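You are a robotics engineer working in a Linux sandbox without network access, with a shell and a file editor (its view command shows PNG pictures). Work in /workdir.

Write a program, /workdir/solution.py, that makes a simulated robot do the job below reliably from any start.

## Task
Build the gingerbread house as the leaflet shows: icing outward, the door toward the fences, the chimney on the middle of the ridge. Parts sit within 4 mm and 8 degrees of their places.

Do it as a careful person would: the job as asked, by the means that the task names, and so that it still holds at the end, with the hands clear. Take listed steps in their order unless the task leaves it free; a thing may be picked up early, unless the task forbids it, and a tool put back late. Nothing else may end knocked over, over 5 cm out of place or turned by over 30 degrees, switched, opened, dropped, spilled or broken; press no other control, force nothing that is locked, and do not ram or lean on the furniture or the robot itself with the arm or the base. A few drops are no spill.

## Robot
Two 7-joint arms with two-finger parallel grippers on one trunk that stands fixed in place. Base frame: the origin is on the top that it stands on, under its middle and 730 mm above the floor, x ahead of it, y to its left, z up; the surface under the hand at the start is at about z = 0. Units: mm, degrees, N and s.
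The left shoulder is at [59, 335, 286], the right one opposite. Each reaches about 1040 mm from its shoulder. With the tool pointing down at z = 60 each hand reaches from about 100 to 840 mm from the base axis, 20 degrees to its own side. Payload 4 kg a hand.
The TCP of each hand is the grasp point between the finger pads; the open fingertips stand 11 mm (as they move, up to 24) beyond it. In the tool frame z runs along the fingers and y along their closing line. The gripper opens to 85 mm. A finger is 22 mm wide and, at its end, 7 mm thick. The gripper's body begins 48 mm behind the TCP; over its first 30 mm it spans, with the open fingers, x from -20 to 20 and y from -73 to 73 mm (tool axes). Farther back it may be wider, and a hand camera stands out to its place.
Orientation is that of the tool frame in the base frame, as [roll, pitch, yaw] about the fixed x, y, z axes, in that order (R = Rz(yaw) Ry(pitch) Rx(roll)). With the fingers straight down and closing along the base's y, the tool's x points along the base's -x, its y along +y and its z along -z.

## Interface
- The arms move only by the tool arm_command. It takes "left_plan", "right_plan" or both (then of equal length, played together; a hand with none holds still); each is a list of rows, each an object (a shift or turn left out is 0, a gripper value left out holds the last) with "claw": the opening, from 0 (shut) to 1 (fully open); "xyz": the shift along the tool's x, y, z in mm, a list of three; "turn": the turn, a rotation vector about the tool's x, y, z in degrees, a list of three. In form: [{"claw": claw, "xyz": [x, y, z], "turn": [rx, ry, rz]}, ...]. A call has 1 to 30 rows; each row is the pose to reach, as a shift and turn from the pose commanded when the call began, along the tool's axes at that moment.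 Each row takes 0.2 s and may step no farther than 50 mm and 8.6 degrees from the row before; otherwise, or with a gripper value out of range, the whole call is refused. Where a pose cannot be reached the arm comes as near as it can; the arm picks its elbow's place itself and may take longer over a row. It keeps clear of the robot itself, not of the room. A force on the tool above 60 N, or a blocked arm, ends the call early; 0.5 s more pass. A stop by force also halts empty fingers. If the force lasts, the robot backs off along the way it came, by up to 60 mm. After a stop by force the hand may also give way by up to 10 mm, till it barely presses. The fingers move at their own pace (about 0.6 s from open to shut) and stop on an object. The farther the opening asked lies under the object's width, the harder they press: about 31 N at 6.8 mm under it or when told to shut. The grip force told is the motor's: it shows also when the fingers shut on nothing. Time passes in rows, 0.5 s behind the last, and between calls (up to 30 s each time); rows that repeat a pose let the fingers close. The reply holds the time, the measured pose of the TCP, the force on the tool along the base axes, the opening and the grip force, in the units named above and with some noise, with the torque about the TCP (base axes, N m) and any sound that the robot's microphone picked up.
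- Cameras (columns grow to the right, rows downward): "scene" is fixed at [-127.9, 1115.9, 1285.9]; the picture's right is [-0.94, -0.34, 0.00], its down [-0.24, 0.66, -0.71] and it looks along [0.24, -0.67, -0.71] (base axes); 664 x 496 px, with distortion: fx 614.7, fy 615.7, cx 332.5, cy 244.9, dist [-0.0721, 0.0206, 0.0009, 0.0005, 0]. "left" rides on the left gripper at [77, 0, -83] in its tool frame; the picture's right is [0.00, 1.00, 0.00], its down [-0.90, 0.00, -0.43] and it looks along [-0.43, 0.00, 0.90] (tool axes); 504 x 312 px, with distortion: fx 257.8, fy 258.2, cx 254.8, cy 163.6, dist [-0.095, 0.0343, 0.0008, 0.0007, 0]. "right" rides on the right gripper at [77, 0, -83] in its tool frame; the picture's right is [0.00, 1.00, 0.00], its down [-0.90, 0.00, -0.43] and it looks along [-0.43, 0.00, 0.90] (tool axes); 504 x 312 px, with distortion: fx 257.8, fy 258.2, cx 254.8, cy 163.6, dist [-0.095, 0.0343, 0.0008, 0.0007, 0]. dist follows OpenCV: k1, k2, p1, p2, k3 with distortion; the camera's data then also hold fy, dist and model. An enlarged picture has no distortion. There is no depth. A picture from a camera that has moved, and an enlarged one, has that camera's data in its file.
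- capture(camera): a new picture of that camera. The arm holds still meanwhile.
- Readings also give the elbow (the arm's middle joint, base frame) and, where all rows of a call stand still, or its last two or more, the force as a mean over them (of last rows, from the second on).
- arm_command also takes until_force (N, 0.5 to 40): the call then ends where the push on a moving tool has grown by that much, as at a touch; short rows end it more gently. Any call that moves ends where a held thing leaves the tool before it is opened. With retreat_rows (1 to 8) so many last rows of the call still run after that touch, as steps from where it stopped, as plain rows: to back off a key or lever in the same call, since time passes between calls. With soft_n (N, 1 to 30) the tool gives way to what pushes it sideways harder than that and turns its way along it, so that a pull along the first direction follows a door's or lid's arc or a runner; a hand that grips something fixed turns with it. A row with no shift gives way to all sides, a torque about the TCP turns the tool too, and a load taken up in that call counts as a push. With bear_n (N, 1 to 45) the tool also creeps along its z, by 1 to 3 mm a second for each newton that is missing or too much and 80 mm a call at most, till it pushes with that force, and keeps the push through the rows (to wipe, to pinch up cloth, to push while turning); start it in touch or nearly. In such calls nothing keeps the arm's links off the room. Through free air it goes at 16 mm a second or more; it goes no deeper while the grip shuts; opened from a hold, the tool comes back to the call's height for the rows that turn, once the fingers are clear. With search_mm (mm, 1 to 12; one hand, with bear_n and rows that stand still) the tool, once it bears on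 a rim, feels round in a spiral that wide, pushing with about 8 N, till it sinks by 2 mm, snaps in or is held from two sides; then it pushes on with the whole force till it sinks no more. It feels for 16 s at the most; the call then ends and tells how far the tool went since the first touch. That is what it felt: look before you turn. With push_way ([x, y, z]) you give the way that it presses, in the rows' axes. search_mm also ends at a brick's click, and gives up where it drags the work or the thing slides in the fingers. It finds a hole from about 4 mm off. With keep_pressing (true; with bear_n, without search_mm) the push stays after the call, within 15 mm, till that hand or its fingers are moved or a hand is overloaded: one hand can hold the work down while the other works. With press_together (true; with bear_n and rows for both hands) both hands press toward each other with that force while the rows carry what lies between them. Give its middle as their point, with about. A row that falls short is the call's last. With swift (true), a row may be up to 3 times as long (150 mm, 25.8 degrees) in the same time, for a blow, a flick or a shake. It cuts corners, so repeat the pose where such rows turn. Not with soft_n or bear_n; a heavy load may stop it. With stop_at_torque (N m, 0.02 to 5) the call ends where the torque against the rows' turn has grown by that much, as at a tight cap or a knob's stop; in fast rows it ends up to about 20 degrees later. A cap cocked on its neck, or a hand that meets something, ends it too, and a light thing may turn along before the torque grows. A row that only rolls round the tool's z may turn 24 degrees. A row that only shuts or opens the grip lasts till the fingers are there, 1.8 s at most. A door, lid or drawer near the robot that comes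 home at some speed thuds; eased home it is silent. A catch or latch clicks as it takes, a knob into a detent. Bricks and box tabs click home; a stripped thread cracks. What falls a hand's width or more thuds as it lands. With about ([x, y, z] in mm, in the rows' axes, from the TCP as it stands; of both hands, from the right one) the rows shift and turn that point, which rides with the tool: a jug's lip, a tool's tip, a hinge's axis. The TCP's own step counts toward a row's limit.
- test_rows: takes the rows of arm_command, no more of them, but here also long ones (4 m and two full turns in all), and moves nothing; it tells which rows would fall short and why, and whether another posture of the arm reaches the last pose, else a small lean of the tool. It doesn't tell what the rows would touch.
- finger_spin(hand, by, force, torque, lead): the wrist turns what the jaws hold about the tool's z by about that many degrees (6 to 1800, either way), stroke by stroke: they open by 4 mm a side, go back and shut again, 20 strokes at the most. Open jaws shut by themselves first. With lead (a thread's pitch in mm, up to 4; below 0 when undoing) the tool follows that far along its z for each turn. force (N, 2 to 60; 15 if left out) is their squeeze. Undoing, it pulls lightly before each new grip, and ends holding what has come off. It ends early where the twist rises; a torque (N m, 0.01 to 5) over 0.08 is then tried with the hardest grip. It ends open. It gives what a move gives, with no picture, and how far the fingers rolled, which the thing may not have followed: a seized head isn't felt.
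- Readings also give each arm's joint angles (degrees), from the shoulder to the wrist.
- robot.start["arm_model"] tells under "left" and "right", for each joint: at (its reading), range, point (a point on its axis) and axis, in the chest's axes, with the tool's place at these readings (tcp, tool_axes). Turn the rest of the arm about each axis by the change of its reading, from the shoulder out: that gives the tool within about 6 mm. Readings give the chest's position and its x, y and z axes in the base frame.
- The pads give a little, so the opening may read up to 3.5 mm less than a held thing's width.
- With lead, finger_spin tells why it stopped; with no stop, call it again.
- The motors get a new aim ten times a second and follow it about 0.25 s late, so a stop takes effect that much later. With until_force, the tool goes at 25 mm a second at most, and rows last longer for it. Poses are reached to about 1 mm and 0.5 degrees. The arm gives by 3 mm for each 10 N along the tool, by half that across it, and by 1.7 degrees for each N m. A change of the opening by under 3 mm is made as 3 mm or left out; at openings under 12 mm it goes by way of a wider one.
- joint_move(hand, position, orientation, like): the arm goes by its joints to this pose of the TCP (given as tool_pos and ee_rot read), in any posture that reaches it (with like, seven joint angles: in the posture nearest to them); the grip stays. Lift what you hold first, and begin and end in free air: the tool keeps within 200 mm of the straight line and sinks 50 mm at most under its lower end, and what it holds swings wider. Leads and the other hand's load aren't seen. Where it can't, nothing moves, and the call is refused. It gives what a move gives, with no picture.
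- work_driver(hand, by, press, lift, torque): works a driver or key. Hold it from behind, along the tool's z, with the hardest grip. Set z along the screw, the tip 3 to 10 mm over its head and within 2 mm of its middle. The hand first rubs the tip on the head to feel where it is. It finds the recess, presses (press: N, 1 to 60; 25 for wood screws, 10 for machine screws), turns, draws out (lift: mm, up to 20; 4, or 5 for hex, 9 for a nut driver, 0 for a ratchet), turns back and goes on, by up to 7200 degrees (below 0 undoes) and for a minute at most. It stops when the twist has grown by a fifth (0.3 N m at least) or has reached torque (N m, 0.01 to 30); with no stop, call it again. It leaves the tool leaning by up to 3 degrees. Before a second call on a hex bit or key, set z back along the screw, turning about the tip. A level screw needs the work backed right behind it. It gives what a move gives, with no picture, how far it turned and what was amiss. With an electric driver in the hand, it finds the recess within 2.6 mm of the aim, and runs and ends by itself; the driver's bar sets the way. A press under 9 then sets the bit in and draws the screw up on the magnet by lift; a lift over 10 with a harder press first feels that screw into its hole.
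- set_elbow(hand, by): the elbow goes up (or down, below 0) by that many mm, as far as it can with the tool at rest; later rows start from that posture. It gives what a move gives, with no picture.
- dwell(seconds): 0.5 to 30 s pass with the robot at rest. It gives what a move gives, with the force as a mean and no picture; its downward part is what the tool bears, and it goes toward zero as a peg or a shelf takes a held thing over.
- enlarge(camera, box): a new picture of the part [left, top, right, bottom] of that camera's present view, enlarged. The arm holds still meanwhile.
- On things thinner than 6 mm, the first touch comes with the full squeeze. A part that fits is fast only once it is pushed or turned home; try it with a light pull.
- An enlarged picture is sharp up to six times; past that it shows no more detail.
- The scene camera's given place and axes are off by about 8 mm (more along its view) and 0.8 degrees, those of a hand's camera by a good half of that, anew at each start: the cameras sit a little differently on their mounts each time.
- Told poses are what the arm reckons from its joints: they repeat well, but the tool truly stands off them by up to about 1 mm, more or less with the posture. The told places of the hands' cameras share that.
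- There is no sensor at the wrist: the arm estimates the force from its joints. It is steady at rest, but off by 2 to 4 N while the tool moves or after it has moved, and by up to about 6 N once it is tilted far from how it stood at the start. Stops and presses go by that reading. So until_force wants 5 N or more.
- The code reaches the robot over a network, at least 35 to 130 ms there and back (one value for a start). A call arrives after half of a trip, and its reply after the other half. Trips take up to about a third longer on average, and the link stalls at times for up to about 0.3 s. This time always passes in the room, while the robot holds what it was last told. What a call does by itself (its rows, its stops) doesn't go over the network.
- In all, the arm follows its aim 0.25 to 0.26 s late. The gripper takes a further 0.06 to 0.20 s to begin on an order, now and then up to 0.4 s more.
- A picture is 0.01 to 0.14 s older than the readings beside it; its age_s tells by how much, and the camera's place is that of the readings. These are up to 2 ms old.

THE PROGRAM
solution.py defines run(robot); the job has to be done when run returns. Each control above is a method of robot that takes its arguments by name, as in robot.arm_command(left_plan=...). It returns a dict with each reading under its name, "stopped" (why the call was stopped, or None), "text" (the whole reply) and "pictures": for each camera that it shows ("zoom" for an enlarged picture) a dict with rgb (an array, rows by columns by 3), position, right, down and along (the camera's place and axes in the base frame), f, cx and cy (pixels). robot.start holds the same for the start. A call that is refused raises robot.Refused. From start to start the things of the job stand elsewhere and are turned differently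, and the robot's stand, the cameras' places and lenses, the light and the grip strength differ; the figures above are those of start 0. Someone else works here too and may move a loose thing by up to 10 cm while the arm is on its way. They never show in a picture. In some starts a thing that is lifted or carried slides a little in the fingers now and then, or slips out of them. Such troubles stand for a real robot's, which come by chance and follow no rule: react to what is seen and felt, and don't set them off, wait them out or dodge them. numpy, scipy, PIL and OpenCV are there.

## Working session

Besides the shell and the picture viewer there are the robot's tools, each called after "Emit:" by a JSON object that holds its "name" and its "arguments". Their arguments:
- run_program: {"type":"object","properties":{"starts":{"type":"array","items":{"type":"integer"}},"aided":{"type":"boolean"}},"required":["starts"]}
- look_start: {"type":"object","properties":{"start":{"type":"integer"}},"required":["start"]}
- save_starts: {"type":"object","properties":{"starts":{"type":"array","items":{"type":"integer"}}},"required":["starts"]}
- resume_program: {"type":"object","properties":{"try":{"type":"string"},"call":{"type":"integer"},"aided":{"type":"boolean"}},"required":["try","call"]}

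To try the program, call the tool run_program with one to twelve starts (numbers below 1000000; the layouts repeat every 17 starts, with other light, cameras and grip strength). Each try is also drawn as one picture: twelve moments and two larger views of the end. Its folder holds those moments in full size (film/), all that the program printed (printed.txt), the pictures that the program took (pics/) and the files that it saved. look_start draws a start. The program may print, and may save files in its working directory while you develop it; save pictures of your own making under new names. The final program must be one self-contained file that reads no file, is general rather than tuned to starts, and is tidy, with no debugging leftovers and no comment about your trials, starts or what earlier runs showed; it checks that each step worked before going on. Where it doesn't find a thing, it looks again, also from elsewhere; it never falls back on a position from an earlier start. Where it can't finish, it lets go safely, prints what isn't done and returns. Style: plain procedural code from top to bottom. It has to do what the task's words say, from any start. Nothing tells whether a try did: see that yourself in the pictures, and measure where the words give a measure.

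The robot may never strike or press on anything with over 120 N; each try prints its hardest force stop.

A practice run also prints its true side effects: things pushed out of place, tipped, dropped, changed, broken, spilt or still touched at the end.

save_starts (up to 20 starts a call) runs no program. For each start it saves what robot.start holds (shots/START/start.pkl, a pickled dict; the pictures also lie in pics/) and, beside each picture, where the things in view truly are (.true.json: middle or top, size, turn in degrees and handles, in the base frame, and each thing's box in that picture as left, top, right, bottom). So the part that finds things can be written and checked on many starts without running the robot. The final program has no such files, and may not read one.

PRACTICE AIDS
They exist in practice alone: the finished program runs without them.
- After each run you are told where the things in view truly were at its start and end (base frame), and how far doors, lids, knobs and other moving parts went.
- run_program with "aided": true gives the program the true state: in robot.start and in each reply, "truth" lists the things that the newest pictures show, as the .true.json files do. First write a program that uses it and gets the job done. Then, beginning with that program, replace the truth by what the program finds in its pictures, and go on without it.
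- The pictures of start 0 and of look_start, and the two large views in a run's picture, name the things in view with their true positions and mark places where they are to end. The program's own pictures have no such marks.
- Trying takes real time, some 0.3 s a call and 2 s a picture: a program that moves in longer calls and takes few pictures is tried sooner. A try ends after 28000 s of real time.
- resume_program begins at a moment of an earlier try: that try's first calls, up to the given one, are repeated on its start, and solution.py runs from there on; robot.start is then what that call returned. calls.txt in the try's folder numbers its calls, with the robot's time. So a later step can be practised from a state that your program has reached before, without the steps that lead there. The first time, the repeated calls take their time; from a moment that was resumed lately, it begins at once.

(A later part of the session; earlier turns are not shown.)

```bash
cd /workdir && cat dev/a_head.py dev/b_model.py dev/c_see.py
```

```text
"""Builds the gingerbread house.

Every piece has a small 3D model. The hand cameras are calibrated on the slotted base, the models are searched for
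and fitted in their pictures, and each piece is picked, checked in the hand, set in its place and checked again.
Poses are 4 x 4 matrices in the robot's base frame; lengths are in mm and angles in degrees.
"""
from heapq import heappop, heappush
from itertools import islice, product

import cv2
import numpy as np
from scipy.ndimage import gaussian_filter1d
from scipy.spatial.distance import cdist
from scipy.spatial.transform import Rotation

SIDE = {'left': 1, 'right': -1}
OTHER = {'left': 'right', 'right': 'left'}
UP = np.array([0., 0, 1])
BOARD = 12.
FLOORS = (3, BOARD + 3, BOARD + 22)
S = {}


class Hitch(Exception):
    """A step did not work out."""


class Refusal(Hitch):
    """The robot has refused a call, and nothing has moved."""


# ---------------------------------------------------------------- poses

def shift(x=0., y=0., z=0.):
    T = np.eye(4)
    T[:3, 3] = x, y, z
    return T


def turn(x=0., y=0., z=0.):
    T = np.eye(4)
    T[:3, :3] = cv2.Rodrigues(np.radians([x, y, z]))[0]
    return T


def inv(T):
    return np.linalg.inv(T)


def put(T, points):
    return np.asarray(points, float) @ T[:3, :3].T + T[:3, 3]


def unit(v):
    return v / np.maximum(np.linalg.norm(v, axis=-1, keepdims=True), 1e-9)


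def step_of(d):
    return shift(*d[:3]) @ turn(*d[3:])


def apart(A, B):
    """The shift and turn that lead from A to B, in the axes of A."""
    D = inv(A) @ B
    return np.r_[D[:3, 3], Rotation.from_matrix(D[:3, :3]).as_rotvec(degrees=True)]


def between(A, B, s):
    return A @ step_of(apart(A, B) * s)


def along_way(T, way, distance):
    return shift(*way * distance) @ T


def angle(a, b):
    return np.degrees(np.arccos(np.clip(unit(a) @ unit(b), -1, 1)))


# ---------------------------------------------------------------- models

BROWN, WHITE, RED, GREEN, YELLOW, ICING, AROUND = range(7)
OUTLINE, STRIPE, PATCH = range(3)
FLAT = turn(z=-90) @ turn(y=-90)


def ring(r, u=0., v=0., n=16):
    a = np.arange(n) * 2 * np.pi / n
    return np.c_[u + r * np.cos(a), v + r * np.sin(a)]


def oblong(u0, u1, v0, v1):
    return np.array([(u0, v0), (u1, v0), (u1, v1), (u0, v1)], float)


def mirrored(half):
    return np.array(half + [(-u, v) for u, v in half[::-1] if u], float)


def side_normals(outline):
    return unit(np.roll(outline, -1, 0) - outline) @ [[0, -1], [1, 0]]


def slab(outline, half, colour=BROWN, at=np.eye(4), rounded=1.):
    """An outline in (y, z), drawn out along x, with rounded edges. It is kept as a core that swells by `rounded`."""
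    after = side_normals(outline)
    before = np.roll(after, 1, 0)
    core = outline - rounded * (before + after) / (1 + (before * after).sum(1, keepdims=True))
    return dict(core=core, half=half - rounded, rounded=rounded, colour=colour, at=at,
                box=np.array([np.r_[-half, outline.min(0)], np.r_[half, outline.max(0)]]))


def block(outline, z0, z1, colour=BROWN, rounded=1.):
    """An outline in (x, y), drawn out along z."""
    return slab(outline, (z1 - z0) / 2, colour, shift(z=(z0 + z1) / 2) @ FLAT, rounded)


def outline_gap(outline, p):
    """Signed distance of 2D points from an outline, below 0 inside."""
    e = np.roll(outline, -1, 0) - outline
    w = p[:, None] - outline
    off = w - e * np.clip((w * e).sum(-1) / (e * e).sum(-1), 0, 1)[..., None]
    side = e[:, 0] * w[..., 1] - e[:, 1] * w[..., 0]
    above, next_above = w[..., 1] >= 0, w[..., 1] >= e[:, 1]
    winding = (above & ~next_above & (side > 0)).sum(1) - (~above & next_above & (side < 0)).sum(1)
    return np.sqrt((off * off).sum(-1).min(1)) * np.where(winding, -1, 1)


def slab_gap(s, p):
    a, b = outline_gap(s['core'], p[:, 1:]), np.abs(p[:, 0]) - s['half']
    return np.hypot(np.maximum(a, 0), np.maximum(b, 0)) + np.minimum(np.maximum(a, b), 0) - s['rounded']


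def along(line, pitch, closed=False):
    """Points and tangents along a 2D line."""
    line = np.array(line, float)
    for a, b in zip(line, np.roll(line, -1, 0) if closed else line[1:]):
        n = max(1, round(np.linalg.norm(b - a) / pitch))
        for i in range(n):
            yield a + (b - a) * (i + .5) / n, unit(b - a)


def spots(outline, pitch, low, high):
    """A grid of 2D points whose distance from the outline lies between low and high."""
    mid, reach = (outline.max(0) + outline.min(0)) / 2, np.ptp(outline, axis=0) / 2 + max(high, 0)
    u, v = (m + pitch * np.arange(-(r // pitch), r // pitch + 1) for m, r in zip(mid, reach))
    p = np.stack(np.meshgrid(u, v), -1).reshape(-1, 2)
    d = outline_gap(outline, p)
    return p[(d > low) & (d < high)]


def model(slabs, stripes=(), patches=(), faces=(), same=(), pitch=3.):
    """A piece: its slabs, and the icing stripes and coloured patches that each of its iced faces carries.

    A face looks along its own -x. Edges are rows of point, tangent, two face normals, type, colour and size;
    marks are rows of point, normal and colour. same lists the turns that leave the piece looking alike.
    """
    edges, marks, skin = [], [], []
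    front = np.array([-1., 0, 0])

    def edge(T, p, t, n1, n2, kind, colour, size):
        R = T[:3, :3]
        edges.append(np.r_[put(T, p), R @ t, R @ n1, R @ n2, kind, colour, size])

    def mark(T, x, points, normal, colour):
        marks.extend(np.r_[put(T, np.r_[x, p]), T[:3, :3] @ normal, colour] for p in points)

    for s in slabs:
        T, o, h, r = s['at'], s['core'], s['half'], s['rounded']
        out = np.c_[np.zeros(len(o)), side_normals(o)]
        for face in (front, -front):
            x = face[0] * h
            for p, t in along(o, pitch, True):
                edge(T, np.r_[x, p], np.r_[0, t], face, np.array([0, t[1], -t[0]]), OUTLINE, s['colour'], r)
            mark(T, face[0] * (h + r), spots(o, np.ptp(o, axis=0).min() / 7 + 1.5, -1e3, r / 2 - 1.5), face, s['colour'])
            for corner, normal in zip(o, unit(out + face) if r > 2 else []):
                mark(T, x + r * normal[0], [corner + r * normal[1:]], normal, s['colour'])
            skin.extend(np.r_[put(T, np.r_[x, p]), r] for p in [*o, *(p for p, _ in along(o, 14, True) if r < 2)])
        for corner, n1, n2 in zip(o, np.roll(out, 1, 0), out):
            for p, _ in along([(-h, 0), (h, 0)], pitch):
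                edge(T, np.r_[p[0], corner], front, n1, n2, OUTLINE, s['colour'], r)
        for p, t in along(o, 8, True):
            for q, _ in along([(-h, 0), (h, 0)], 8):
                mark(T, q[0], [p + r * np.array([t[1], -t[0]])], np.array([0, t[1], -t[0]]), s['colour'])
    plain = np.array(marks)
    marks = []
    for T in faces:
        for line in stripes:
            for p, t in along(line, pitch):
                edge(T, np.r_[-.7, p], np.r_[0, t], front, front, STRIPE, WHITE, 0)
            mark(T, -.7, [p for p, _ in along(line, 2 * pitch)], front, ICING)
        for o, colour, height in patches:
            for p, t in along(o, pitch, True):
                edge(T, np.r_[-height, p], np.r_[0, t], front, np.array([0, t[1], -t[0]]), PATCH, colour, 0)
            mark(T, -height, spots(o, np.ptp(o, axis=0).min() / 5, -1e3, -1.5), front, colour)
        local = put(inv(T), plain[:, :3])
        bare = np.abs(local[:, 0]) > .1
        drawn = [p for line in stripes for p, _ in along(line, 1)]
        near = np.linalg.norm(local[:, None, 1:] - drawn, axis=-1).min(1) if drawn else np.full(len(local), 9.)
        for o, _, _ in patches:
            near = np.minimum(near, outline_gap(o, local[:, 1:]))
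        plain = plain[bare | (near > 3.5)]
    marks = np.array([*plain, *marks])
    free = np.min([slab_gap(s, put(inv(s['at']), marks[:, :3] + marks[:, 3:6] * .5)) for s in slabs], 0) > 0
    skin = np.array(skin)
    mid = ((skin[:, :3] + skin[:, 3:]).max(0) + (skin[:, :3] - skin[:, 3:]).min(0)) / 2
    return dict(slabs=slabs, edges=np.array(edges), marks=marks[free], skin=skin, mid=mid,
                radius=(np.linalg.norm(skin[:, :3] - mid, axis=1) + skin[:, 3]).max(), same=[np.eye(4), *same])


def window(u, v, size):
    h = size / 2
    frame = oblong(u - h, u + h, v - h, v + h)
    return [[*frame, frame[0]], [(u - h, v), (u + h, v)], [(u, v - h), (u, v + h)]]


def base_model():
    m = model([block(oblong(-107.5, 107.5, -130, 130), -22, 0, WHITE, 0)], pitch=7.)
    holes = [np.array([(-18.9, -60.9), (-11.1, -60.9), (-11.1, -60.4), (81.1, -60.4), (81.1, -60.9), (88.9, -60.9),
                       (88.9, 60.9), (81.1, 60.9), (81.1, 60.4), (-11.1, 60.4), (-11.1, 60.9), (-18.9, 60.9)]),
             oblong(-11.1, 81.1, -52.6, 52.6)[::-1], ring(5.4, -53, 40)]
    for side in (1, -1):
        holes += [oblong(-53.9, -46.1, 98 * side - 9.9, 98 * side + 9.9),
                  oblong(-90.9, -83.1, 55 * side - 35.9, 55 * side + 35.9)]
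    rims = [np.r_[p, 0, t, 0, 0, 0, 1, -t[1], t[0], 0, PATCH, WHITE, 0] for o in holes for p, t in along(o, 3.5, True)
            if len(o) != 12 or abs(abs(p[1]) - 60.65) > .01]
    border = [np.r_[p, 0, t, 0, 0, 0, 1, t[1], -t[0], 0, PATCH, WHITE, 0]
              for p, t in along(m['slabs'][0]['core'], 7, True)]
    m['edges'] = np.array(rims + border)
    slots = [np.r_[e[:3] + 3.9 * e[9:12], 0, 0, 1, AROUND] for e in rims[::4]]
    top = [np.r_[e[:3] - 9 * e[9:12], 0, 0, 1, WHITE] for e in rims[::6] + border[::2]]
    m['marks'] = np.array(top + slots + [np.r_[e[:3] + 9 * e[9:12], 0, 0, 1, AROUND] for e in border[::2]])
    return m


def lamp_model():
    m = model([block(ring(4.75), 0, 62, RED), block(ring(8.8), 58.5, 76, YELLOW, 8.5)],
              same=[turn(z=a) for a in range(30, 360, 30)], pitch=1.5)
    m['marks'][m['marks'][:, 6] == RED, 6] = ICING
    height, bands = m['edges'][:, 2], 17.4 + 8.86 * np.arange(5)
    bare = np.abs(height[:, None] - bands).min(1) > 2.5
    rings = [np.r_[p, z, t, 0, unit(p), 0, unit(p), 0, STRIPE, WHITE, 0] for z in bands for p, t in along(ring(5), 2, True)]
    m['edges'] = np.vstack([m['edges'][bare], rings])
    return m


def make_models():
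    face, back = shift(x=-3.5), turn(z=180)
    gable = slab(mirrored([(60, 0), (60, 45.7), (84.4, 72), (77.6, 77.4), (70.5, 68.8), (0, 128)]), 3.5)
    zigzag = [(u + 9.17 * i, v - (u + 9.17 * i) * .839) for i in range(6) for u, v in ((2.6, 120.5), (5.2, 116.7))]
    trim = [zigzag, [(-u, v) for u, v in zigzag]]
    arch = [(17.5, 15), *ring(17.5, 0, 52, 12)[:7], (-17.5, 15)]
    door = np.array([(-15, 15), (15, 15), *ring(15, 0, 52, 12)[:7]])
    lattice = [[(max(-59.5, k - 40), s * (max(-59.5, k - 40) - k)), (min(59.5, k + 40), s * (min(59.5, k + 40) - k))]
               for k in range(-78, 79, 26) for s in (1, -1)]
    fir = mirrored([(9, 0), (9, 17.8), (24.8, 17.8), (16.8, 38), (20.3, 38), (11.7, 56.5), (15.3, 56.5), (0, 81.7)])
    boughs = mirrored([(22.2, 18), (12.3, 37.7), (17.9, 37.7), (8.2, 56), (12.7, 56), (0, 79.3)])
    baubles = [(ring(2.3, u, v, 6), WHITE, .8) for u, v in ((11, 24), (-11, 24), (0, 43), (0, 62))]
    posts = [[(u, 16), (u, 36)] for u in range(-28, 29, 14)] + [[(-31, 28), (31, 28)]]
    notched = np.array([(-16, 0), (-13, 0), (0, 10.8), (13, 0), (16, 0), (16, 43), (-16, 43)])
    return {
        'base': base_model(),
        'door gable': model([gable], trim + [arch] + window(39, 48, 20) + window(-39, 48, 20),
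                            [(door, RED, 2), (ring(6, 0, 98, 12), RED, 1)], [face]),
        'window gable': model([gable], trim + window(0, 50, 32), [(ring(6, 0, 98, 12), GREEN, 1)], [face]),
        'wall': model([slab(oblong(-45, 45, 0, 73), 3.5)], window(20, 40, 24) + window(-20, 40, 24), [], [face]),
        'roof': model([block(oblong(-45.5, 45.5, -65, 65), 0, 7), block(ring(10.7), 1, 25, RED, 4.5)],
                      lattice, [], [shift(z=7) @ turn(y=90)], [back], 4.),
        'chimney': model([slab(notched, 13), block(oblong(-14.5, 14.5, -17.5, 17.5), 43, 47, WHITE)], same=[back], pitch=2.),
        'fir': model([slab(fir, 3.5)], [], [(boughs, GREEN, .3), *baubles], [face, back @ face], [back]),
        'lamp': lamp_model(),
        'fence': model([slab(oblong(-35, 35, 0, 40), 3.5)], posts, [], [face, back @ face], [back]),
    }


MODELS = make_models()
TIPS = {'roof': [np.eye(4)], 'chimney': [turn(x=90), turn(y=90), turn(x=180)], 'lamp': [turn(y=86.5)],
        'fir': [turn(y=90)], 'fence': [turn(y=90)]}
FOOT = {'door gable': 60, 'window gable': 60, 'wall': 45, 'fence': 35, 'fir': 9, 'lamp': 3}


# ---------------------------------------------------------------- pictures

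def make_view(picture, hand, balls):
    """A picture without distortion, with its camera and the balls that stand for the robot at that moment."""
    f, cx, cy = picture['f'], picture['cx'] - .5, picture['cy'] - .5
    K = np.array([[f, 0, cx], [0, picture.get('fy', f), cy], [0, 0, 1]])
    image = np.ascontiguousarray(picture['rgb'])
    inside = np.ones(image.shape[:2], np.uint8)
    if picture.get('dist') is not None:
        size = (int(image.shape[1] * 2.15), int(image.shape[0] * 2.15))
        lens, K = K, np.array([[2 * f, 0, size[0] / 2], [0, 2 * f, size[1] / 2], [0, 0, 1]])
        maps = cv2.initUndistortRectifyMap(lens, np.array(picture['dist'], float), None, K, size, cv2.CV_32FC1)
        image = cv2.remap(image, *maps, cv2.INTER_CUBIC, borderMode=cv2.BORDER_REPLICATE)
        inside = cv2.remap(inside, *maps, cv2.INTER_NEAREST)
    told = shift(*picture['position'])
    u, _, v = np.linalg.svd(np.array([picture['right'], picture['down'], picture['along']], float).T)
    told[:3, :3] = u @ v
    inside = cv2.erode(inside, np.ones((9, 9), np.uint8), borderValue=0)
    return dict(image=cv2.GaussianBlur(image, (0, 0), .8), inside=inside, K=K, told=told, hand=hand, balls=balls,
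                camera=told @ step_of(S['mount'][hand]))


def project(K, camera, points):
    p = put(inv(camera), points) @ K.T
    return p[..., :2] / np.maximum(p[..., 2:], 1e-3), p[..., 2]


def sample(image, pixels):
    pixels = np.clip(pixels, -1e4, 1e4).astype(np.float32)
    return cv2.remap(image, pixels.reshape(len(pixels), -1, 2), None, cv2.INTER_LINEAR)


def soft(x, low, high):
    return np.clip((x - low) / (high - low), 0, 1)


def tints(rgb, hand):
    """How much each pixel looks like gingerbread, icing, red, green and yellow candy."""
    r, g, b = np.moveaxis(rgb.astype(np.float32) * S['balance'][hand] + np.float32(3), -1, 0)
    red, warm = (r - g) / (r + g), (g - b) / (g + b)
    lit = soft(r + g + b, 30, 60)
    candy, sour = soft(red - warm, .14, .28), soft(red - warm, -.16, -.3)
    return np.stack([soft(1.5 * red - .5 * warm, .09, .27) * (1 - candy) * (1 - sour) * lit,
                     soft(red + warm, .2, .08) * soft(r + g + b, 150, 260),
                     candy * lit, soft(red, .04, -.05) * soft(warm, .12, .22) * lit,
                     sour * soft(red, .02, .06) * soft(red, .32, .2)], -1)


def solids_of(kind, T):
    return [(s, T @ s['at']) for s in MODELS[kind]['slabs']]
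< truncated lines 332-356 >
...LS[kind]['edges']
    sight = unit(eye - E[:, :3])
    f1, f2 = (sight * E[:, 6:9]).sum(1), (sight * E[:, 9:12]).sum(1)
    keep = np.where(E[:, 12] == OUTLINE, f1 * f2 < 0, f1 > .25) & (np.abs((sight * E[:, 3:6]).sum(1)) < .9)
    E = E[keep]
    across = unit(np.cross(sight[keep], E[:, 3:6]))
    outward = E[:, 9:12] + E[:, 6:9] * (E[:, 12:13] == OUTLINE)
    across *= np.where((across * outward).sum(1) < 0, -1, 1)[:, None]
    return E, E[:, :3] + E[:, 14:15] * across, across


def match(kind, T, view, solids, reach):
    """Seeks each visible edge of a model within reach of where it should lie in a picture.

    Gives rows of the model's point, the edge's normal in the picture, where along that normal it was found,
    mm per pixel, and how sure that is (0 where nothing was found).
    """
    E, local, across = facing_edges(kind, put(inv(T), view['camera'][:3, 3]))
    P = put(T, local)
    pixel, depth = project(view['K'], view['camera'], P)
    keep = (depth > 40) & (sample(view['inside'], pixel)[:, 0] > 0) if len(P) else np.zeros(0, bool)
    if keep.any():
        lifted = local + np.where(E[:, 12:13] == OUTLINE, across * .8, E[:, 6:9] * .5)
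        keep[keep] = ~hidden(put(T, lifted[keep]), view, solids_of(kind, T) + solids)
    if keep.sum() < 3:
        return np.zeros((0, 8))
    E, local, P, pixel, depth, across = E[keep], local[keep], P[keep], pixel[keep], depth[keep], across[keep]
    tangent = unit(project(view['K'], view['camera'], P + E[:, 3:6] @ T[:3, :3].T)[0] - pixel)
    normal = tangent @ [[0, 1], [-1, 0]]
    normal *= np.sign(((project(view['K'], view['camera'], P + across @ T[:3, :3].T)[0] - pixel) * normal).sum(1))[:, None]
    scale = depth / view['K'][0, 0]
    pitch = max(.15, np.median(scale) * .6)
    side = int(round(max(1.3, 2.6 * np.median(scale)) / pitch))
    n = int(np.ceil(reach / pitch)) + 2 * side
    offsets = np.arange(-n, n + 1) * pitch
    line = pixel[:, None] + normal[:, None] * (offsets / scale[:, None])[..., None]
    rgb = np.mean([sample(view['image'], line + (tangent * a / scale[:, None])[:, None]) for a in (-.7, 0, .7)], 0)
    rgb = gaussian_filter1d(rgb, 1., axis=1)
    rows, colour = np.arange(len(E)), E[:, 13].astype(int)
    every = tints(rgb, view['hand'])
    tint, brown = every[rows, :, colour], every[..., BROWN]
    in_shade = np.isin(colour, (RED, YELLOW))[:, None] * brown + ((colour == WHITE) & (E[:, 12] == OUTLINE))[:, None] * (1 - brown)
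    inner, outer = soft(np.roll(tint + .4 * in_shade, side, 1), .1, .6), np.roll(tint, -side, 1)
    level = np.log(rgb + 12)
    jump = np.roll(level, side, 1) - np.roll(level, -side, 1)
    contrast = np.linalg.norm(jump, axis=-1) + 2 * np.abs(jump[..., 0] - jump[..., 1])
    shape = np.linalg.norm(np.gradient(rgb, axis=1), axis=-1)
    strength = soft(contrast, .08, .6) * inner * (1 - np.where(colour == BROWN, .5, .8)[:, None] * outer)
    pale = (colour == WHITE) & (E[:, 12] != STRIPE)
    shape[pale] = -np.gradient(rgb[pale, :, 2], axis=1)
    strength[pale] = (soft(jump[..., 2], .04, .3) * inner)[pale]
    thin = E[:, 12] == STRIPE
    wide = int(round(side * .6 + 1.1 / pitch))
    blue = gaussian_filter1d(rgb[thin, :, 2], .6 / pitch, axis=1)
    shape[thin] = 2 * blue - np.roll(blue, wide, 1) - np.roll(blue, -wide, 1)
    strength[thin] = soft(np.log((blue + 12) / (np.maximum(np.roll(blue, wide, 1), np.roll(blue, -wide, 1)) + 12)), .04, .3)
    peak = (shape >= np.roll(shape, 1, 1)) & (shape > np.roll(shape, -1, 1)) & (np.abs(offsets) <= reach)
    peak &= shape > .45 * np.max([np.roll(shape, k, 1) for k in range(-side, side + 1)], 0)
    best = np.argmax(peak * strength * (1 - .5 * (offsets / reach) ** 2), 1).clip(1, 2 * n - 1)
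    a, b, c = shape[rows, best - 1], shape[rows, best], shape[rows, best + 1]
    found = offsets[best] + pitch * np.clip(.5 * (a - c) / np.minimum(a - 2 * b + c, -1e-6), -.5, .5)
    return np.c_[local, normal, (pixel * normal).sum(1) + found / scale, scale, (peak * strength)[rows, best]]


def misses(rows, T, K, camera):
    """How far, in mm, the model's edges lie from those found."""
    return ((project(K, camera, put(T, rows[:, :3]))[0] * rows[:, 3:5]).sum(1) - rows[:, 5]) * rows[:, 6]


def settle(residuals, weights, slack, x, scale):
    """Robust Gauss-Newton steps from x; slack tells how far each unknown is expected to lie from 0."""
    for _ in range(4):
        r = residuals(x)
        J = np.array([residuals(x + .01 * e) - r for e in np.eye(len(x))]).T / .01
        w = weights / (1 + (r / scale) ** 2) ** 2 / (2 * scale) ** 2
        x = x - np.linalg.solve(J.T @ (J * w[:, None]) + np.diag(1 / slack ** 2), J.T @ (w * r) + x / slack ** 2)
    return x


def fit(kind, T, views, solids, slack=(8, 8, 8, 8, 8, 8), reaches=(6, 4, 2.5, 1.5, 1.5), about=None):
    """Fits a model's pose to pictures. Gives the pose, the share of its visible edges found there, and their number.

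    slack is along and about the axes of the pose `about`, by default the base frame's axes at the model's middle.
    """
    about = shift(*put(T, MODELS[kind]['mid'])) if about is None else about
    rest, x = inv(about) @ T, np.zeros(6)
    for reach in reaches:
        found = [(match(kind, T, v, solids, reach), v) for v in views]
        found = [(rows, v) for rows, v in found if len(rows)]
        if not found:
            return T, 0., 0
        every = np.vstack([rows for rows, _ in found])

        def residuals(x):
            pose = about @ step_of(x) @ rest
            return np.concatenate([misses(rows, pose, v['K'], v['camera']) for rows, v in found])

        x = settle(residuals, every[:, 7] / (.5 + every[:, 6]) ** 2, np.array(slack, float), x, reach / 2.5)
        T = about @ step_of(x) @ rest
    return T, float(np.mean(soft(every[:, 7], 0, .3) * soft(np.abs(residuals(x)), 1.3, .6))), len(every)


def calibrate(hand, views, base):
    """Finds how a hand's camera sits on its mount, and the base, from several views of the base."""
    x = np.r_[S['mount'][hand], np.zeros(6), np.zeros(3 * len(views))]
    slack = np.r_[[5] * 3, [.8] * 3, 20, 20, 10, .05, .05, 10, [.15] * 3 * len(views)]

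    def camera(x, i):
        return shift(*x[12 + 3 * i:15 + 3 * i]) @ views[i]['told'] @ step_of(x[:6])

    for reach in (12, 8, 5, 3, 2, 1.5):
        for i, v in enumerate(views):
            v['camera'] = camera(x, i)
        found = [match('base', base @ step_of(x[6:12]), v, [], reach) for v in views]

        def residuals(x):
            pose = base @ step_of(x[6:12])
            return np.concatenate([misses(rows, pose, views[i]['K'], camera(x, i)) for i, rows in enumerate(found)])

        weights = np.concatenate([rows[:, 7] for rows in found])
        x = settle(residuals, weights, slack, x, reach / 2.5)
    S['mount'][hand] = x[:6]
    for v in views:
        v['camera'] = v['told'] @ step_of(x[:6])
    return base @ step_of(x[6:12]), np.mean((weights > .2) & (np.abs(residuals(x)) < .8))


def white_balance(hand, views, base):
    marks = MODELS['base']['marks']
    top = put(base, marks[marks[:, 6] == WHITE, :3])
    rgb = np.vstack([sample(v['image'], project(v['K'], v['camera'], top)[0])[:, 0] for v in views]).astype(float)
    rgb = rgb[rgb.min(1) > 60]
    rgb = rgb[rgb.max(1) <= max(250, np.percentile(rgb.max(1), 20))]
    cast = np.median(rgb / rgb.mean(1, keepdims=True), 0)
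    S['balance'][hand] = (1 / cast).astype(np.float32)


def tint_map(view):
    """The tints of a picture at half its size; thin pale lines count as icing."""
    if 'tints' not in view:
        rgb = cv2.pyrDown(view['image'])
        t = tints(rgb, view['hand'])
        blue = np.log(rgb[..., 2] + np.float32(12))
        size = int(view['K'][0, 0] / 170) * 2 + 1
        line = soft(cv2.morphologyEx(blue, cv2.MORPH_TOPHAT, np.ones((size, size), np.uint8)), .12, .55)
        t[..., WHITE] *= soft(cv2.morphologyEx(blue, cv2.MORPH_BLACKHAT, np.ones((2 * size + 1,) * 2, np.uint8)), .3, .1)
        line = cv2.dilate(line, np.ones((2, 2), np.uint8)) * (1 - t[..., RED])
        t[..., WHITE] = np.maximum(t[..., WHITE], line)
        t = np.dstack([t, line]) * view['inside'][::2, ::2, None]
        view['tints'] = cv2.GaussianBlur(t.astype(np.float32), (0, 0), view['K'][0, 0] / 600)
    return view['tints']


def uncovered(view, solids):
    """A mask at the size of the tints that is 0 where the solids show."""
    mask = view['inside'][::2, ::2].copy()
    for s, T in solids:
        ends = [project(view['K'], view['camera'], put(T, np.c_[np.full(len(s['core']), x), s['core']])) for x in s['box'][:, 0]]
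        depth = min(d.min() for _, d in ends)
        if depth > 30:
            a, b = (np.round(p / 2).astype(np.int32) for p, _ in ends)
            for shape in [a, b, *np.stack([a, np.roll(a, 1, 0), np.roll(b, 1, 0), b], 1)]:
                cv2.fillPoly(mask, [shape], 0)
                cv2.polylines(mask, [shape], True, 0, int((s['rounded'] + 1) * view['K'][0, 0] / depth) + 1)
    return mask


def unexplained(view, solids):
    """The tints of a picture without the known pieces and the base's white, and last where anything can be seen."""
    mask = uncovered(view, [(s, T) for s, T in solids if s['colour'] != WHITE or s['half'] < 5])
    for ball, (pixel, depth) in zip(view['balls'], zip(*project(view['K'], view['camera'], view['balls'][:, :3]))):
        if depth > ball[3] + 15 and ball[2] > 150:
            cv2.circle(mask, np.round(pixel / 2).astype(int).tolist(), int(ball[3] * view['K'][0, 0] / depth / 2), 0, -1)
    t = np.dstack([tint_map(view), np.ones_like(mask)]) * mask[..., None]
    t[..., WHITE] *= uncovered(view, solids)
    return t.astype(np.float32)


def template(kind, T, eye):
    """Points, tints and weights that give a high sum where the model stands as T."""
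    eye = put(inv(T), eye)
    marks = MODELS[kind]['marks']
    marks = marks[(unit(eye - marks[:, :3]) * marks[:, 3:6]).sum(1) > .15]
    E, local, across = facing_edges(kind, eye)
    rim = np.c_[local + 5 * across, E[:, 13]][E[:, 12] == OUTLINE][::2]
    rows = [np.zeros((0, 5))]
    for colour in set(marks[:, 6]) - {AROUND}:
        own = marks[marks[:, 6] == colour, :3]
        rest = np.vstack([rim[rim[:, 3] == colour, :3], marks[marks[:, 6] != colour, :3]])
        for points, weight in ((own, 1), (rest, -1)):
            points = points[::len(points) // 70 + 1]
            if len(points):
                rows.append(np.c_[points, np.tile([colour, weight * min(1, len(own) / 12) / len(points)], (len(points), 1))])
    rows = np.vstack(rows)
    return put(T, rows[:, :3]), rows[:, 3].astype(int), rows[:, 4].astype(np.float32)


def sweep(kind, rests, views, solids, region, count):
    """Slides a model over region (x0, x1, y0, y1) in each of its resting poses; gives the likeliest poses."""
    cell, n = 3., 50
    pad = int(MODELS[kind]['radius'] / cell) + 5
    hits, maps = [], [unexplained(v, solids) for v in views]
    for x0 in np.arange(region[0], region[1], n * cell):
        for y0 in np.arange(region[2], region[3], n * cell):
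            middle = shift(x0 + n * cell / 2, y0 + n * cell / 2)
            score, cover = np.zeros((2, len(rests), AROUND, n, n), np.float32)
            for v, tint in zip(views, maps):
                onto = np.diag([.5, .5, 1]) @ v['K'] @ inv(v['camera'])[:3]
                corners = put(middle, np.c_[ring(60, n=6), np.full(6, 30)])
                pixel, depth = project(v['K'], v['camera'], corners)
                if not (sample(v['inside'], pixel)[:, 0] * (depth > 50) * (depth < 600)).any():
                    continue
                shapes = [template(kind, middle @ T, v['camera'][:3, 3]) for T in rests]
                cells = [np.round((p - middle[:3, 3]) / cell).astype(int) for p, _, _ in shapes]
                levels = np.unique(np.concatenate([c[:, 2] for c in cells]))
                planes = [onto @ [[cell, 0, x0 - pad * cell], [0, cell, y0 - pad * cell], [0, 0, z * cell], [0, 0, 1]] for z in levels]
                stack = np.array([cv2.warpPerspective(tint, H, (n + 2 * pad,) * 2, flags=cv2.INTER_LINEAR | cv2.WARP_INVERSE_MAP)
                                  for H in planes]).transpose(0, 3, 1, 2).copy()
                windows = np.lib.stride_tricks.sliding_window_view(stack, (n, n), (2, 3))
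                for k, (c, (_, colour, weight)) in enumerate(zip(cells, shapes)):
                    j, i = (c[:, :2] + pad).clip(0, 2 * pad).T
                    level = np.searchsorted(levels, c[:, 2])
                    for t in set(colour):
                        m = colour == t
                        score[k, t] += np.einsum('m,mij->ij', weight[m], windows[level[m], t, i[m], j[m]])
                        m = np.flatnonzero(m & (weight > 0))
                        cover[k, t] += weight[m].sum() * windows[level[m[::6]], AROUND, i[m[::6]], j[m[::6]]].mean(0)
            say = cover / (cover + .3)
            score = np.exp((say * np.log(np.maximum(score / (cover + .5), 0) + .03)).sum(1) / (say.sum(1) + 1e-3)) * say.max(1)
            best = score.max(0)
            for i, j in np.argwhere((best == cv2.dilate(best, np.ones((7, 7), np.uint8))) & (best > .08)):
                hits.append((best[i, j], shift(x0 + j * cell, y0 + i * cell) @ rests[score[:, i, j].argmax()]))
    kept = []
    for score, T in sorted(hits, key=lambda h: -h[0]):
        if len(kept) < count and all(np.linalg.norm(put(T, MODELS[kind]['mid']) - put(K, MODELS[kind]['mid'])) > 10 for _, K in kept):
            kept.append((score, T))
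    return kept


def looks_right(kind, T, views, solids):
    """How well the colours in the pictures agree with a model at this pose, from 0 to 1; the hand's shade is left out."""
    marks = MODELS[kind]['marks']
    marks = marks[marks[:, 6] != AROUND]
    points, seen = put(T, marks[:, :3] + .6 * marks[:, 3:6]), []
    for v in views:
        pixel, depth = project(v['K'], v['camera'], points)
        ok = (unit(v['camera'][:3, 3] - points) * (marks[:, 3:6] @ T[:3, :3].T)).sum(1) > .3
        ok &= (depth > 40) & (sample(v['inside'], pixel)[:, 0] > 0)
        ok &= (marks[:, 6] == BROWN) | (ball_gap(np.c_[points, np.zeros(len(points))], v['balls']) > 18)
        if ok.any():
            ok[ok] = ~hidden(points[ok], v, solids_of(kind, T) + solids)
        if ok.any():
            colour = marks[ok, 6].astype(int)
            seen.append(np.c_[colour, sample(tint_map(v), pixel[ok] / 2)[np.arange(ok.sum()), 0, colour]])
    seen = np.vstack(seen + [np.zeros((0, 2))])
    shares = [soft(seen[seen[:, 0] == c, 1].mean(), .03, .45) for c in range(AROUND) if (seen[:, 0] == c).sum() > 7]
    return float(np.prod(shares) ** .5) if shares else .3


def resting(kind, tip, floor, yaws):
    """Poses of a model tipped by `tip`, on a floor, with its middle over the origin, one for each yaw."""
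    m = MODELS[kind]
    skin = moved_balls(tip, m['skin'])
    rest = shift(*-put(tip, m['mid'])[:2], floor - (skin[:, 2] - skin[:, 3]).min()) @ tip
    return [turn(z=yaw) @ rest for yaw in yaws]
```

```bash
cd /workdir && cat dev/d_arm.py dev/e_move.py
```

```text
# ---------------------------------------------------------------- the arms

UPPER, FORE, HAND = 421., 314., 310.
CAMERA = (77, 0, -83)
LIMITS = np.array([[-168, -40, -168, 12, -168, -113, -168], [168, 100, 168, 143, 168, 113, 168]])
PARKS = [(0, -10, 0, 85, 0, 75), (0, -15, 0, 75, 0, 40)]


def shoulder(hand):
    return np.array([60., 330. * SIDE[hand], 286.])


def tool(hand):
    T = shift(*S['reading'][hand + '_tool_pos'])
    T[:3, :3] = Rotation.from_euler('xyz', S['reading'][hand + '_ee_rot'], degrees=True).as_matrix()
    return T


def leeway(q):
    """How far joint angles stay from their limits and from a straight wrist."""
    return min((q - LIMITS[0]).min(), (LIMITS[1] - q).min(), np.abs(q[..., 5]).min() - 8)


def joints_for(hand, T):
    """Joint angles that reach a pose with the elbow up, or None."""
    m = SIDE[hand]
    w = T[:3, 3] - HAND * T[:3, 2] - shoulder(hand)
    d = np.linalg.norm(w)
    if not 200 < d < UPPER + FORE:
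        return None
    swing = np.degrees(np.arctan2(w[1], w[0]))
    lift = np.degrees(np.arccos(w[2] / d) - np.arccos((UPPER ** 2 + d * d - FORE ** 2) / (2 * UPPER * d)))
    bend = np.degrees(np.arccos((d * d - UPPER ** 2 - FORE ** 2) / (2 * UPPER * FORE)))
    W = (turn(z=swing) @ turn(y=lift + bend))[:3, :3].T @ T[:3, :3] * [-1, -1, 1]
    a, b, c = np.degrees([np.arctan2(W[1, 2], W[0, 2]), np.arccos(np.clip(W[2, 2], -1, 1)), np.arctan2(W[2, 1], -W[2, 0])])
    if abs(a) > 110:
        a, b, c = a - 180 * np.sign(a), -b, c - 180 * np.sign(c)
    q = np.array([-m * swing, lift, 0, bend, m * a, b, m * c])
    return q if leeway(q) > 0 else None


def forward(hand, T):
    """Joint angles that reach a pose without swinging the elbow back toward the camera's pole, or None."""
    q = joints_for(hand, T)
    return q if q is not None and abs(q[0]) < 100 and leeway(q) > 3 else None


def pose_of(hand, q):
    """The tool's pose and the elbow's place for given joint angles."""
    m = SIDE[hand]
    elbow = shift(*shoulder(hand)) @ turn(z=-m * q[0]) @ turn(y=q[1]) @ shift(z=UPPER)
    wrist = elbow @ turn(z=m * q[2]) @ turn(y=q[3]) @ shift(z=FORE)
    return wrist @ turn(z=m * q[4]) @ turn(y=q[5]) @ turn(z=m * q[6] + 180) @ shift(z=HAND), elbow[:3, 3]


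def fingertip(opening):
    return 24 - 13 * (opening / 85) ** 2.2


def hand_balls(opening):
    """Balls (x, y, z, radius) that fill the gripper, in its own frame."""
    tip, h = fingertip(opening), opening / 2
    finger = [(x, h + 3.7, tip - z, 3.7) for x in (-7.5, 0, 7.5) for z in (3.7, 10, 17, 24, 31, 38)]
    finger += [(x, h + 9, tip - z, 5) for x in (-5, 5) for z in (28, 38)]
    knuckle, elbow = (h + 8, tip - 47), (h + 25, tip - 51.5)
    outer = [knuckle, *np.linspace(elbow, (55 + .155 * h, -64 - .56 * h), 9)]
    finger += [(x, y, z, 7.5) for x in (-7.5, 7.5) for y, z in outer]
    finger += [(x, y, z, 8) for x in (-11.5, 11.5) for y, z in np.linspace(knuckle, (13, -77), 5)[1:4]]
    finger += [(0, 42, -76 - .25 * h, 13), (0, 16, -80, 22)]
    body = [(0, 0, -115, 42), (0, 0, -160, 46), (0, 0, -205, 48), (0, 0, -255, 48), (0, 0, -HAND, 55),
            (81, 0, -106, 22), (55, 0, -122, 18), (-45, 0, -107, 20)]
    return np.array(finger + [(x, -y, z, r) for x, y, z, r in finger] + body)


def moved_balls(T, balls):
    return np.c_[put(T, balls[:, :3]), balls[:, 3]]


def rod(a, b, radius, n):
    return np.c_[np.linspace(a, b, n), np.full(n, radius)]


def link_balls(hand, T, elbow):
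    return np.vstack([rod(shoulder(hand), elbow, 58, 9)[3:], rod(elbow, put(T, [0, 0, -HAND]), 52, 7)[1:-1]])


def arm_balls(hand):
    T, r = tool(hand), S['reading']
    return np.vstack([moved_balls(T, hand_balls(r[hand + '_opening'])), link_balls(hand, T, np.array(r[hand + '_elbow']))])


STAND = np.vstack([rod(shoulder(hand) * [1, 1, 0], shoulder(hand) * [1, 1, .55], 48, 9) for hand in SIDE]
                  + [rod(shoulder(hand) * [1, 1, .7], shoulder(hand), 60, 3) for hand in SIDE]
                  + [rod([60, -10, 20], [60, -10, 100], 62, 3), rod([30, -10, 140], [-130, -10, 950], 45, 16)])



# ---------------------------------------------------------------- room to move

def standing(but=None):
    """The solids of the base, the racks and the pieces whose places are known."""
    return (solids_of('base', S['base']) + [s for p in S['pieces'] for s in p['rack']]
            + [s for p in S['pieces'] if p['T'] is not None and p is not but for s in solids_of(p['kind'], p['T'])])


def room_gap(balls):
    """How far balls stay from the table, the board and the bounds of the work space around the base."""
    x, y, _ = put(inv(S['base']), balls[:, :3]).T
    z = balls[:, 2]
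    board = np.max([np.abs(x - 25) - 150, np.abs(y) - 400, z - BOARD], 0)
    sides = np.minimum(np.interp(x, [0, 80, 160, 260], [660, 590, 520, 480]) - y, y + 620)
    dresser = np.max([12 - x, 458 - y, z - 212], 0)
    leaflet = np.maximum((160 + .72 * z - x) / 1.232, np.maximum(z - 330, np.abs(y - 70) - 250))
    behind = np.maximum(205 - x, z - 120)
    return np.min([z - 130 * S['unseen'], board, sides, dresser, leaflet, behind, 430 - x], 0) - balls[:, 3]


def ball_gap(balls, others):
    return (cdist(balls[:, :3], others[:, :3]) - others[:, 3]).min(1) - balls[:, 3]


def solid_gap(balls, solids):
    gap = np.full(len(balls), 50.)
    for s, T in solids:
        p = (balls[:, :3] - T[:3, 3]) @ T[:3, :3]
        near = np.flatnonzero(np.maximum(s['box'][0] - p, p - s['box'][1]).max(1) - balls[:, 3] < gap)
        if len(near):
            gap[near] = np.minimum(gap[near], slab_gap(s, p[near]) - balls[near, 3])
    return gap


def arm_at(hand, q, riding):
    T, elbow = pose_of(hand, q)
    return np.vstack([moved_balls(T, riding), link_balls(hand, T, elbow)])


def gaps(hand, postures, riding, solids, robot=STAND):
    """The least room that an arm has in each posture, with balls riding on its tool."""
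    balls = np.vstack([arm_at(hand, q, riding) for q in postures])
    gap = np.min([room_gap(balls), solid_gap(balls, solids), ball_gap(balls, robot)], 0)
    return gap.reshape(len(postures), -1).min(1)


def postures_along(hand, poses):
    """Postures along the straight lines through some poses, or None where the arm cannot follow them."""
    postures = [joints_for(hand, poses[0])]
    for A, B in zip(poses, poses[1:]):
        d = apart(A, B)
        postures += [joints_for(hand, A @ step_of(d * s)) for s in np.linspace(0, 1, int(np.abs(d).max() / 6) + 2)[1:]]
    if all(q is not None for q in postures) and np.abs(np.diff(postures, axis=0)).max(initial=0) < 25:
        return postures


def room_along(hand, poses, riding, solids):
    """The least room along the straight lines through some poses; a joint near its limit counts as little room."""
    postures = postures_along(hand, poses)
    return min(gaps(hand, postures, riding, solids).min(), 2 * leeway(np.array(postures)) - 2) if postures else -99.


def stand_off(hand, T, way, riding, solids):
    """The nearest pose along a way from T in which the arm has room all round, or None."""
    for distance in range(24, 190, 12):
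        q = joints_for(hand, along_way(T, way, distance))
        if q is None:
            return None
        if gaps(hand, [q], riding, solids)[0] > 18:
            return along_way(T, way, distance)


def loaded(opening, kind, in_hand):
    return np.vstack([hand_balls(opening), moved_balls(in_hand, MODELS[kind]['skin'])])


def riding_on(hand):
    piece, opening = S['held'].get(hand), S['reading'][hand + '_opening']
    return loaded(opening, piece['kind'], piece['in hand']) if piece else hand_balls(opening)


def rest_of_robot(hand):
    """Balls for the stand, the other arm with its load, and the room which that arm is about to need."""
    other = OTHER[hand]
    return np.vstack([STAND, arm_balls(other), moved_balls(tool(other), riding_on(other)), *S['claimed'][other]])


def raised(hand, q, height):
    """A posture with the tool lifted to a height: straight up where the arm can do that, else from the shoulder."""
    T = pose_of(hand, q)[0]
    if T[2, 3] > height - 15:
        return q
    straight = joints_for(hand, shift(z=height - T[2, 3]) @ T)
    if straight is not None and np.abs(straight - q).max() < 90:
        return straight
    while pose_of(hand, q)[0][2, 3] < height and q[1] > LIMITS[0, 1] + 5:
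        q = q - [0, 3, 0, 0, 0, 0, 0]
    return q


def route(hand, T, effort=300):
    """Postures that lead to a pose by a short, low way with room to spare, or None."""
    start, end = np.array(S['reading'][hand + '_joint angles']), joints_for(hand, T)
    if end is None:
        return None
    scene = riding_on(hand), standing(S['held'].get(hand)), rest_of_robot(hand)
    first, last = gaps(hand, [start, end], *scene)
    if last < 2:
        return None

    def clear(a, b):
        path = np.linspace(a, b, int(np.abs(b - a).max() / 2.5) + 2)
        need = np.minimum(*(min(gap / 2, gap - 3) + np.abs(path - q).max(1) / 2 for gap, q in ((first, start), (last, end))))
        return all((gaps(hand, path[i::4], *scene) > np.minimum(need[i::4], 25)).all() for i in range(min(4, len(path))))

    if clear(start, end):
        return legs([start, end])
    lifts = np.array([raised(hand, q, height) for q in (start, end) for height in range(120, 540, 50)])
    around = np.vstack([lifts, lifts, (lifts + lifts[::-1]) / 2, np.tile([*PARKS[0], end[6]], (12, 1))])
    detours = np.clip(S['dice'].normal(around, [20, 12, 0, 15, 30, 25, 30]), *LIMITS)
    vias = np.unique(np.vstack([lifts, detours]), axis=0)
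    stops = np.vstack([start, end, vias[gaps(hand, vias, *scene) > 20]])
    toll = [0, 0] + [10 + pose_of(hand, q)[0][2, 3] / 10 for q in stops[2:]]
    length = cdist(stops, stops, 'chebyshev') + cdist(stops, stops, 'cityblock') / 10
    queue, reached = [(0., 0., [0])], set()
    while queue and effort:
        _, cost, way = heappop(queue)
        if way[-1] not in reached:
            effort -= 1
            if len(way) == 1 or clear(*stops[way[-2:]]):
                if way[-1] == 1:
                    return legs(stops[way])
                reached.add(way[-1])
                for i, more in enumerate(cost + length[way[-1]] + toll):
                    heappush(queue, (more + 1.5 * length[i, 1], more, way + [i]))


def legs(stops):
    return [q for a, b in zip(stops, stops[1:]) for q in np.linspace(a, b, int(np.abs(b - a).max() / 100) + 2)[1:]]


# ---------------------------------------------------------------- moving

def act(control, **arguments):
    """Calls a control, takes in the readings, and sees that nothing has left the fingers. Tells why it stopped."""
    try:
        reading = S['reading'] = getattr(S['robot'], control)(**arguments)
    except S['robot'].Refused as refusal:
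        raise Refusal(str(refusal))
    for hand, piece in list(S['held'].items()):
        piece['T'] = tool(hand) @ piece['in hand']
        slack = reading[hand + '_grasp_force'] < 1 and reading[hand + '_opening'] < piece['opening'] - .2
        if slack or 'left the tool' in (reading['stopped'] or ''):
            del S['held'][hand]
            piece['last seen'], piece['T'], S['aim'] = piece['T'], None, {h: tool(h) for h in SIDE}
            raise Hitch('it slipped out of the fingers')
    return reading['stopped']


def jaws(hand, opening):
    if S['jaws'][hand] != min(opening, 85):
        S['jaws'][hand] = min(opening, 85)
        act('arm_command', **{hand + '_plan': [{'claw': S['jaws'][hand] / 85}] * 2})


def glide(hand, T, pace=12., feel=False):
    """Goes straight to a pose, in rows of `pace` mm; with feel it stops at a touch. Tells whether it got there."""
    start = S['aim'][hand]
    d = apart(start, T)
    length = np.linalg.norm(d[:3])
    n = min(int(max(length / pace, np.linalg.norm(d[3:]) / 4)) + 1, 30)
    rows = [{'xyz': list(d[:3] * s), 'turn': list(d[3:] * s)} for s in np.linspace(0, 1, n + 1)[1:]]
    stopped = act('arm_command', **{hand + '_plan': rows}, **({'until_force': 7} if feel else {}))
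    if not stopped:
        S['aim'][hand] = T
    elif "on the row's line" in stopped and length > 1:
        S['aim'][hand] = between(start, T, np.clip(apart(start, tool(hand))[:3] @ d[:3] / length ** 2, 0, 1))
    else:
        S['aim'][hand] = tool(hand)
    return not stopped


def follow(hand, stops):
    """Goes through some postures; a leg that the robot refuses is taken in halves."""
    for q in stops:
        now, T = np.array(S['reading'][hand + '_joint angles']), pose_of(hand, q)[0]
        try:
            stopped = act('joint_move', hand=hand, position=list(T[:3, 3]), like=list(q),
                          orientation=list(Rotation.from_matrix(T[:3, :3]).as_euler('xyz', degrees=True)))
        except Refusal:
            if np.abs(q - now).max() < 20:
                raise
            follow(hand, [(now + q) / 2, q])
            continue
        S['aim'][hand] = T
        if stopped or np.abs(apart(T, tool(hand))).max() > 5:
            S['aim'][hand] = tool(hand)
            raise Hitch('the arm was stopped on its way')


def park(hand, posture=PARKS[0]):
    """Takes a hand up and out of the other one's way, the other one first where that is in its way."""
    S['claimed'][OTHER[hand]] = []
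    for mover in (hand, OTHER[hand], hand):
        T = pose_of(mover, [*posture, np.clip(S['reading'][mover + '_joint angles'][6], -150, 150)])[0]
        stops = [] if np.abs(apart(T, tool(mover))).max() < 15 else route(mover, T)
        if stops is not None:
            follow(mover, stops)
            if mover == hand:
                return
    raise Hitch('no way to clear the %s hand' % hand)


def travel(hand, T):
    stops = route(hand, T)
    for posture in PARKS:
        if not stops and OTHER[hand] not in S['held']:
            park(OTHER[hand], posture)
            stops = route(hand, T)
    if not stops:
        raise Hitch('no free way for the %s hand' % hand)
    follow(hand, stops)


def claim(hand, poses, riding):
    """Keeps the other arm out of the room that this one needs at these poses."""
    room = np.vstack([arm_at(hand, joints_for(hand, T), riding) for T in poses])
    for posture in PARKS:
        if ball_gap(room, arm_balls(OTHER[hand])).min() < 30:
            park(OTHER[hand], posture)
    S['claimed'][hand] = [room]
```

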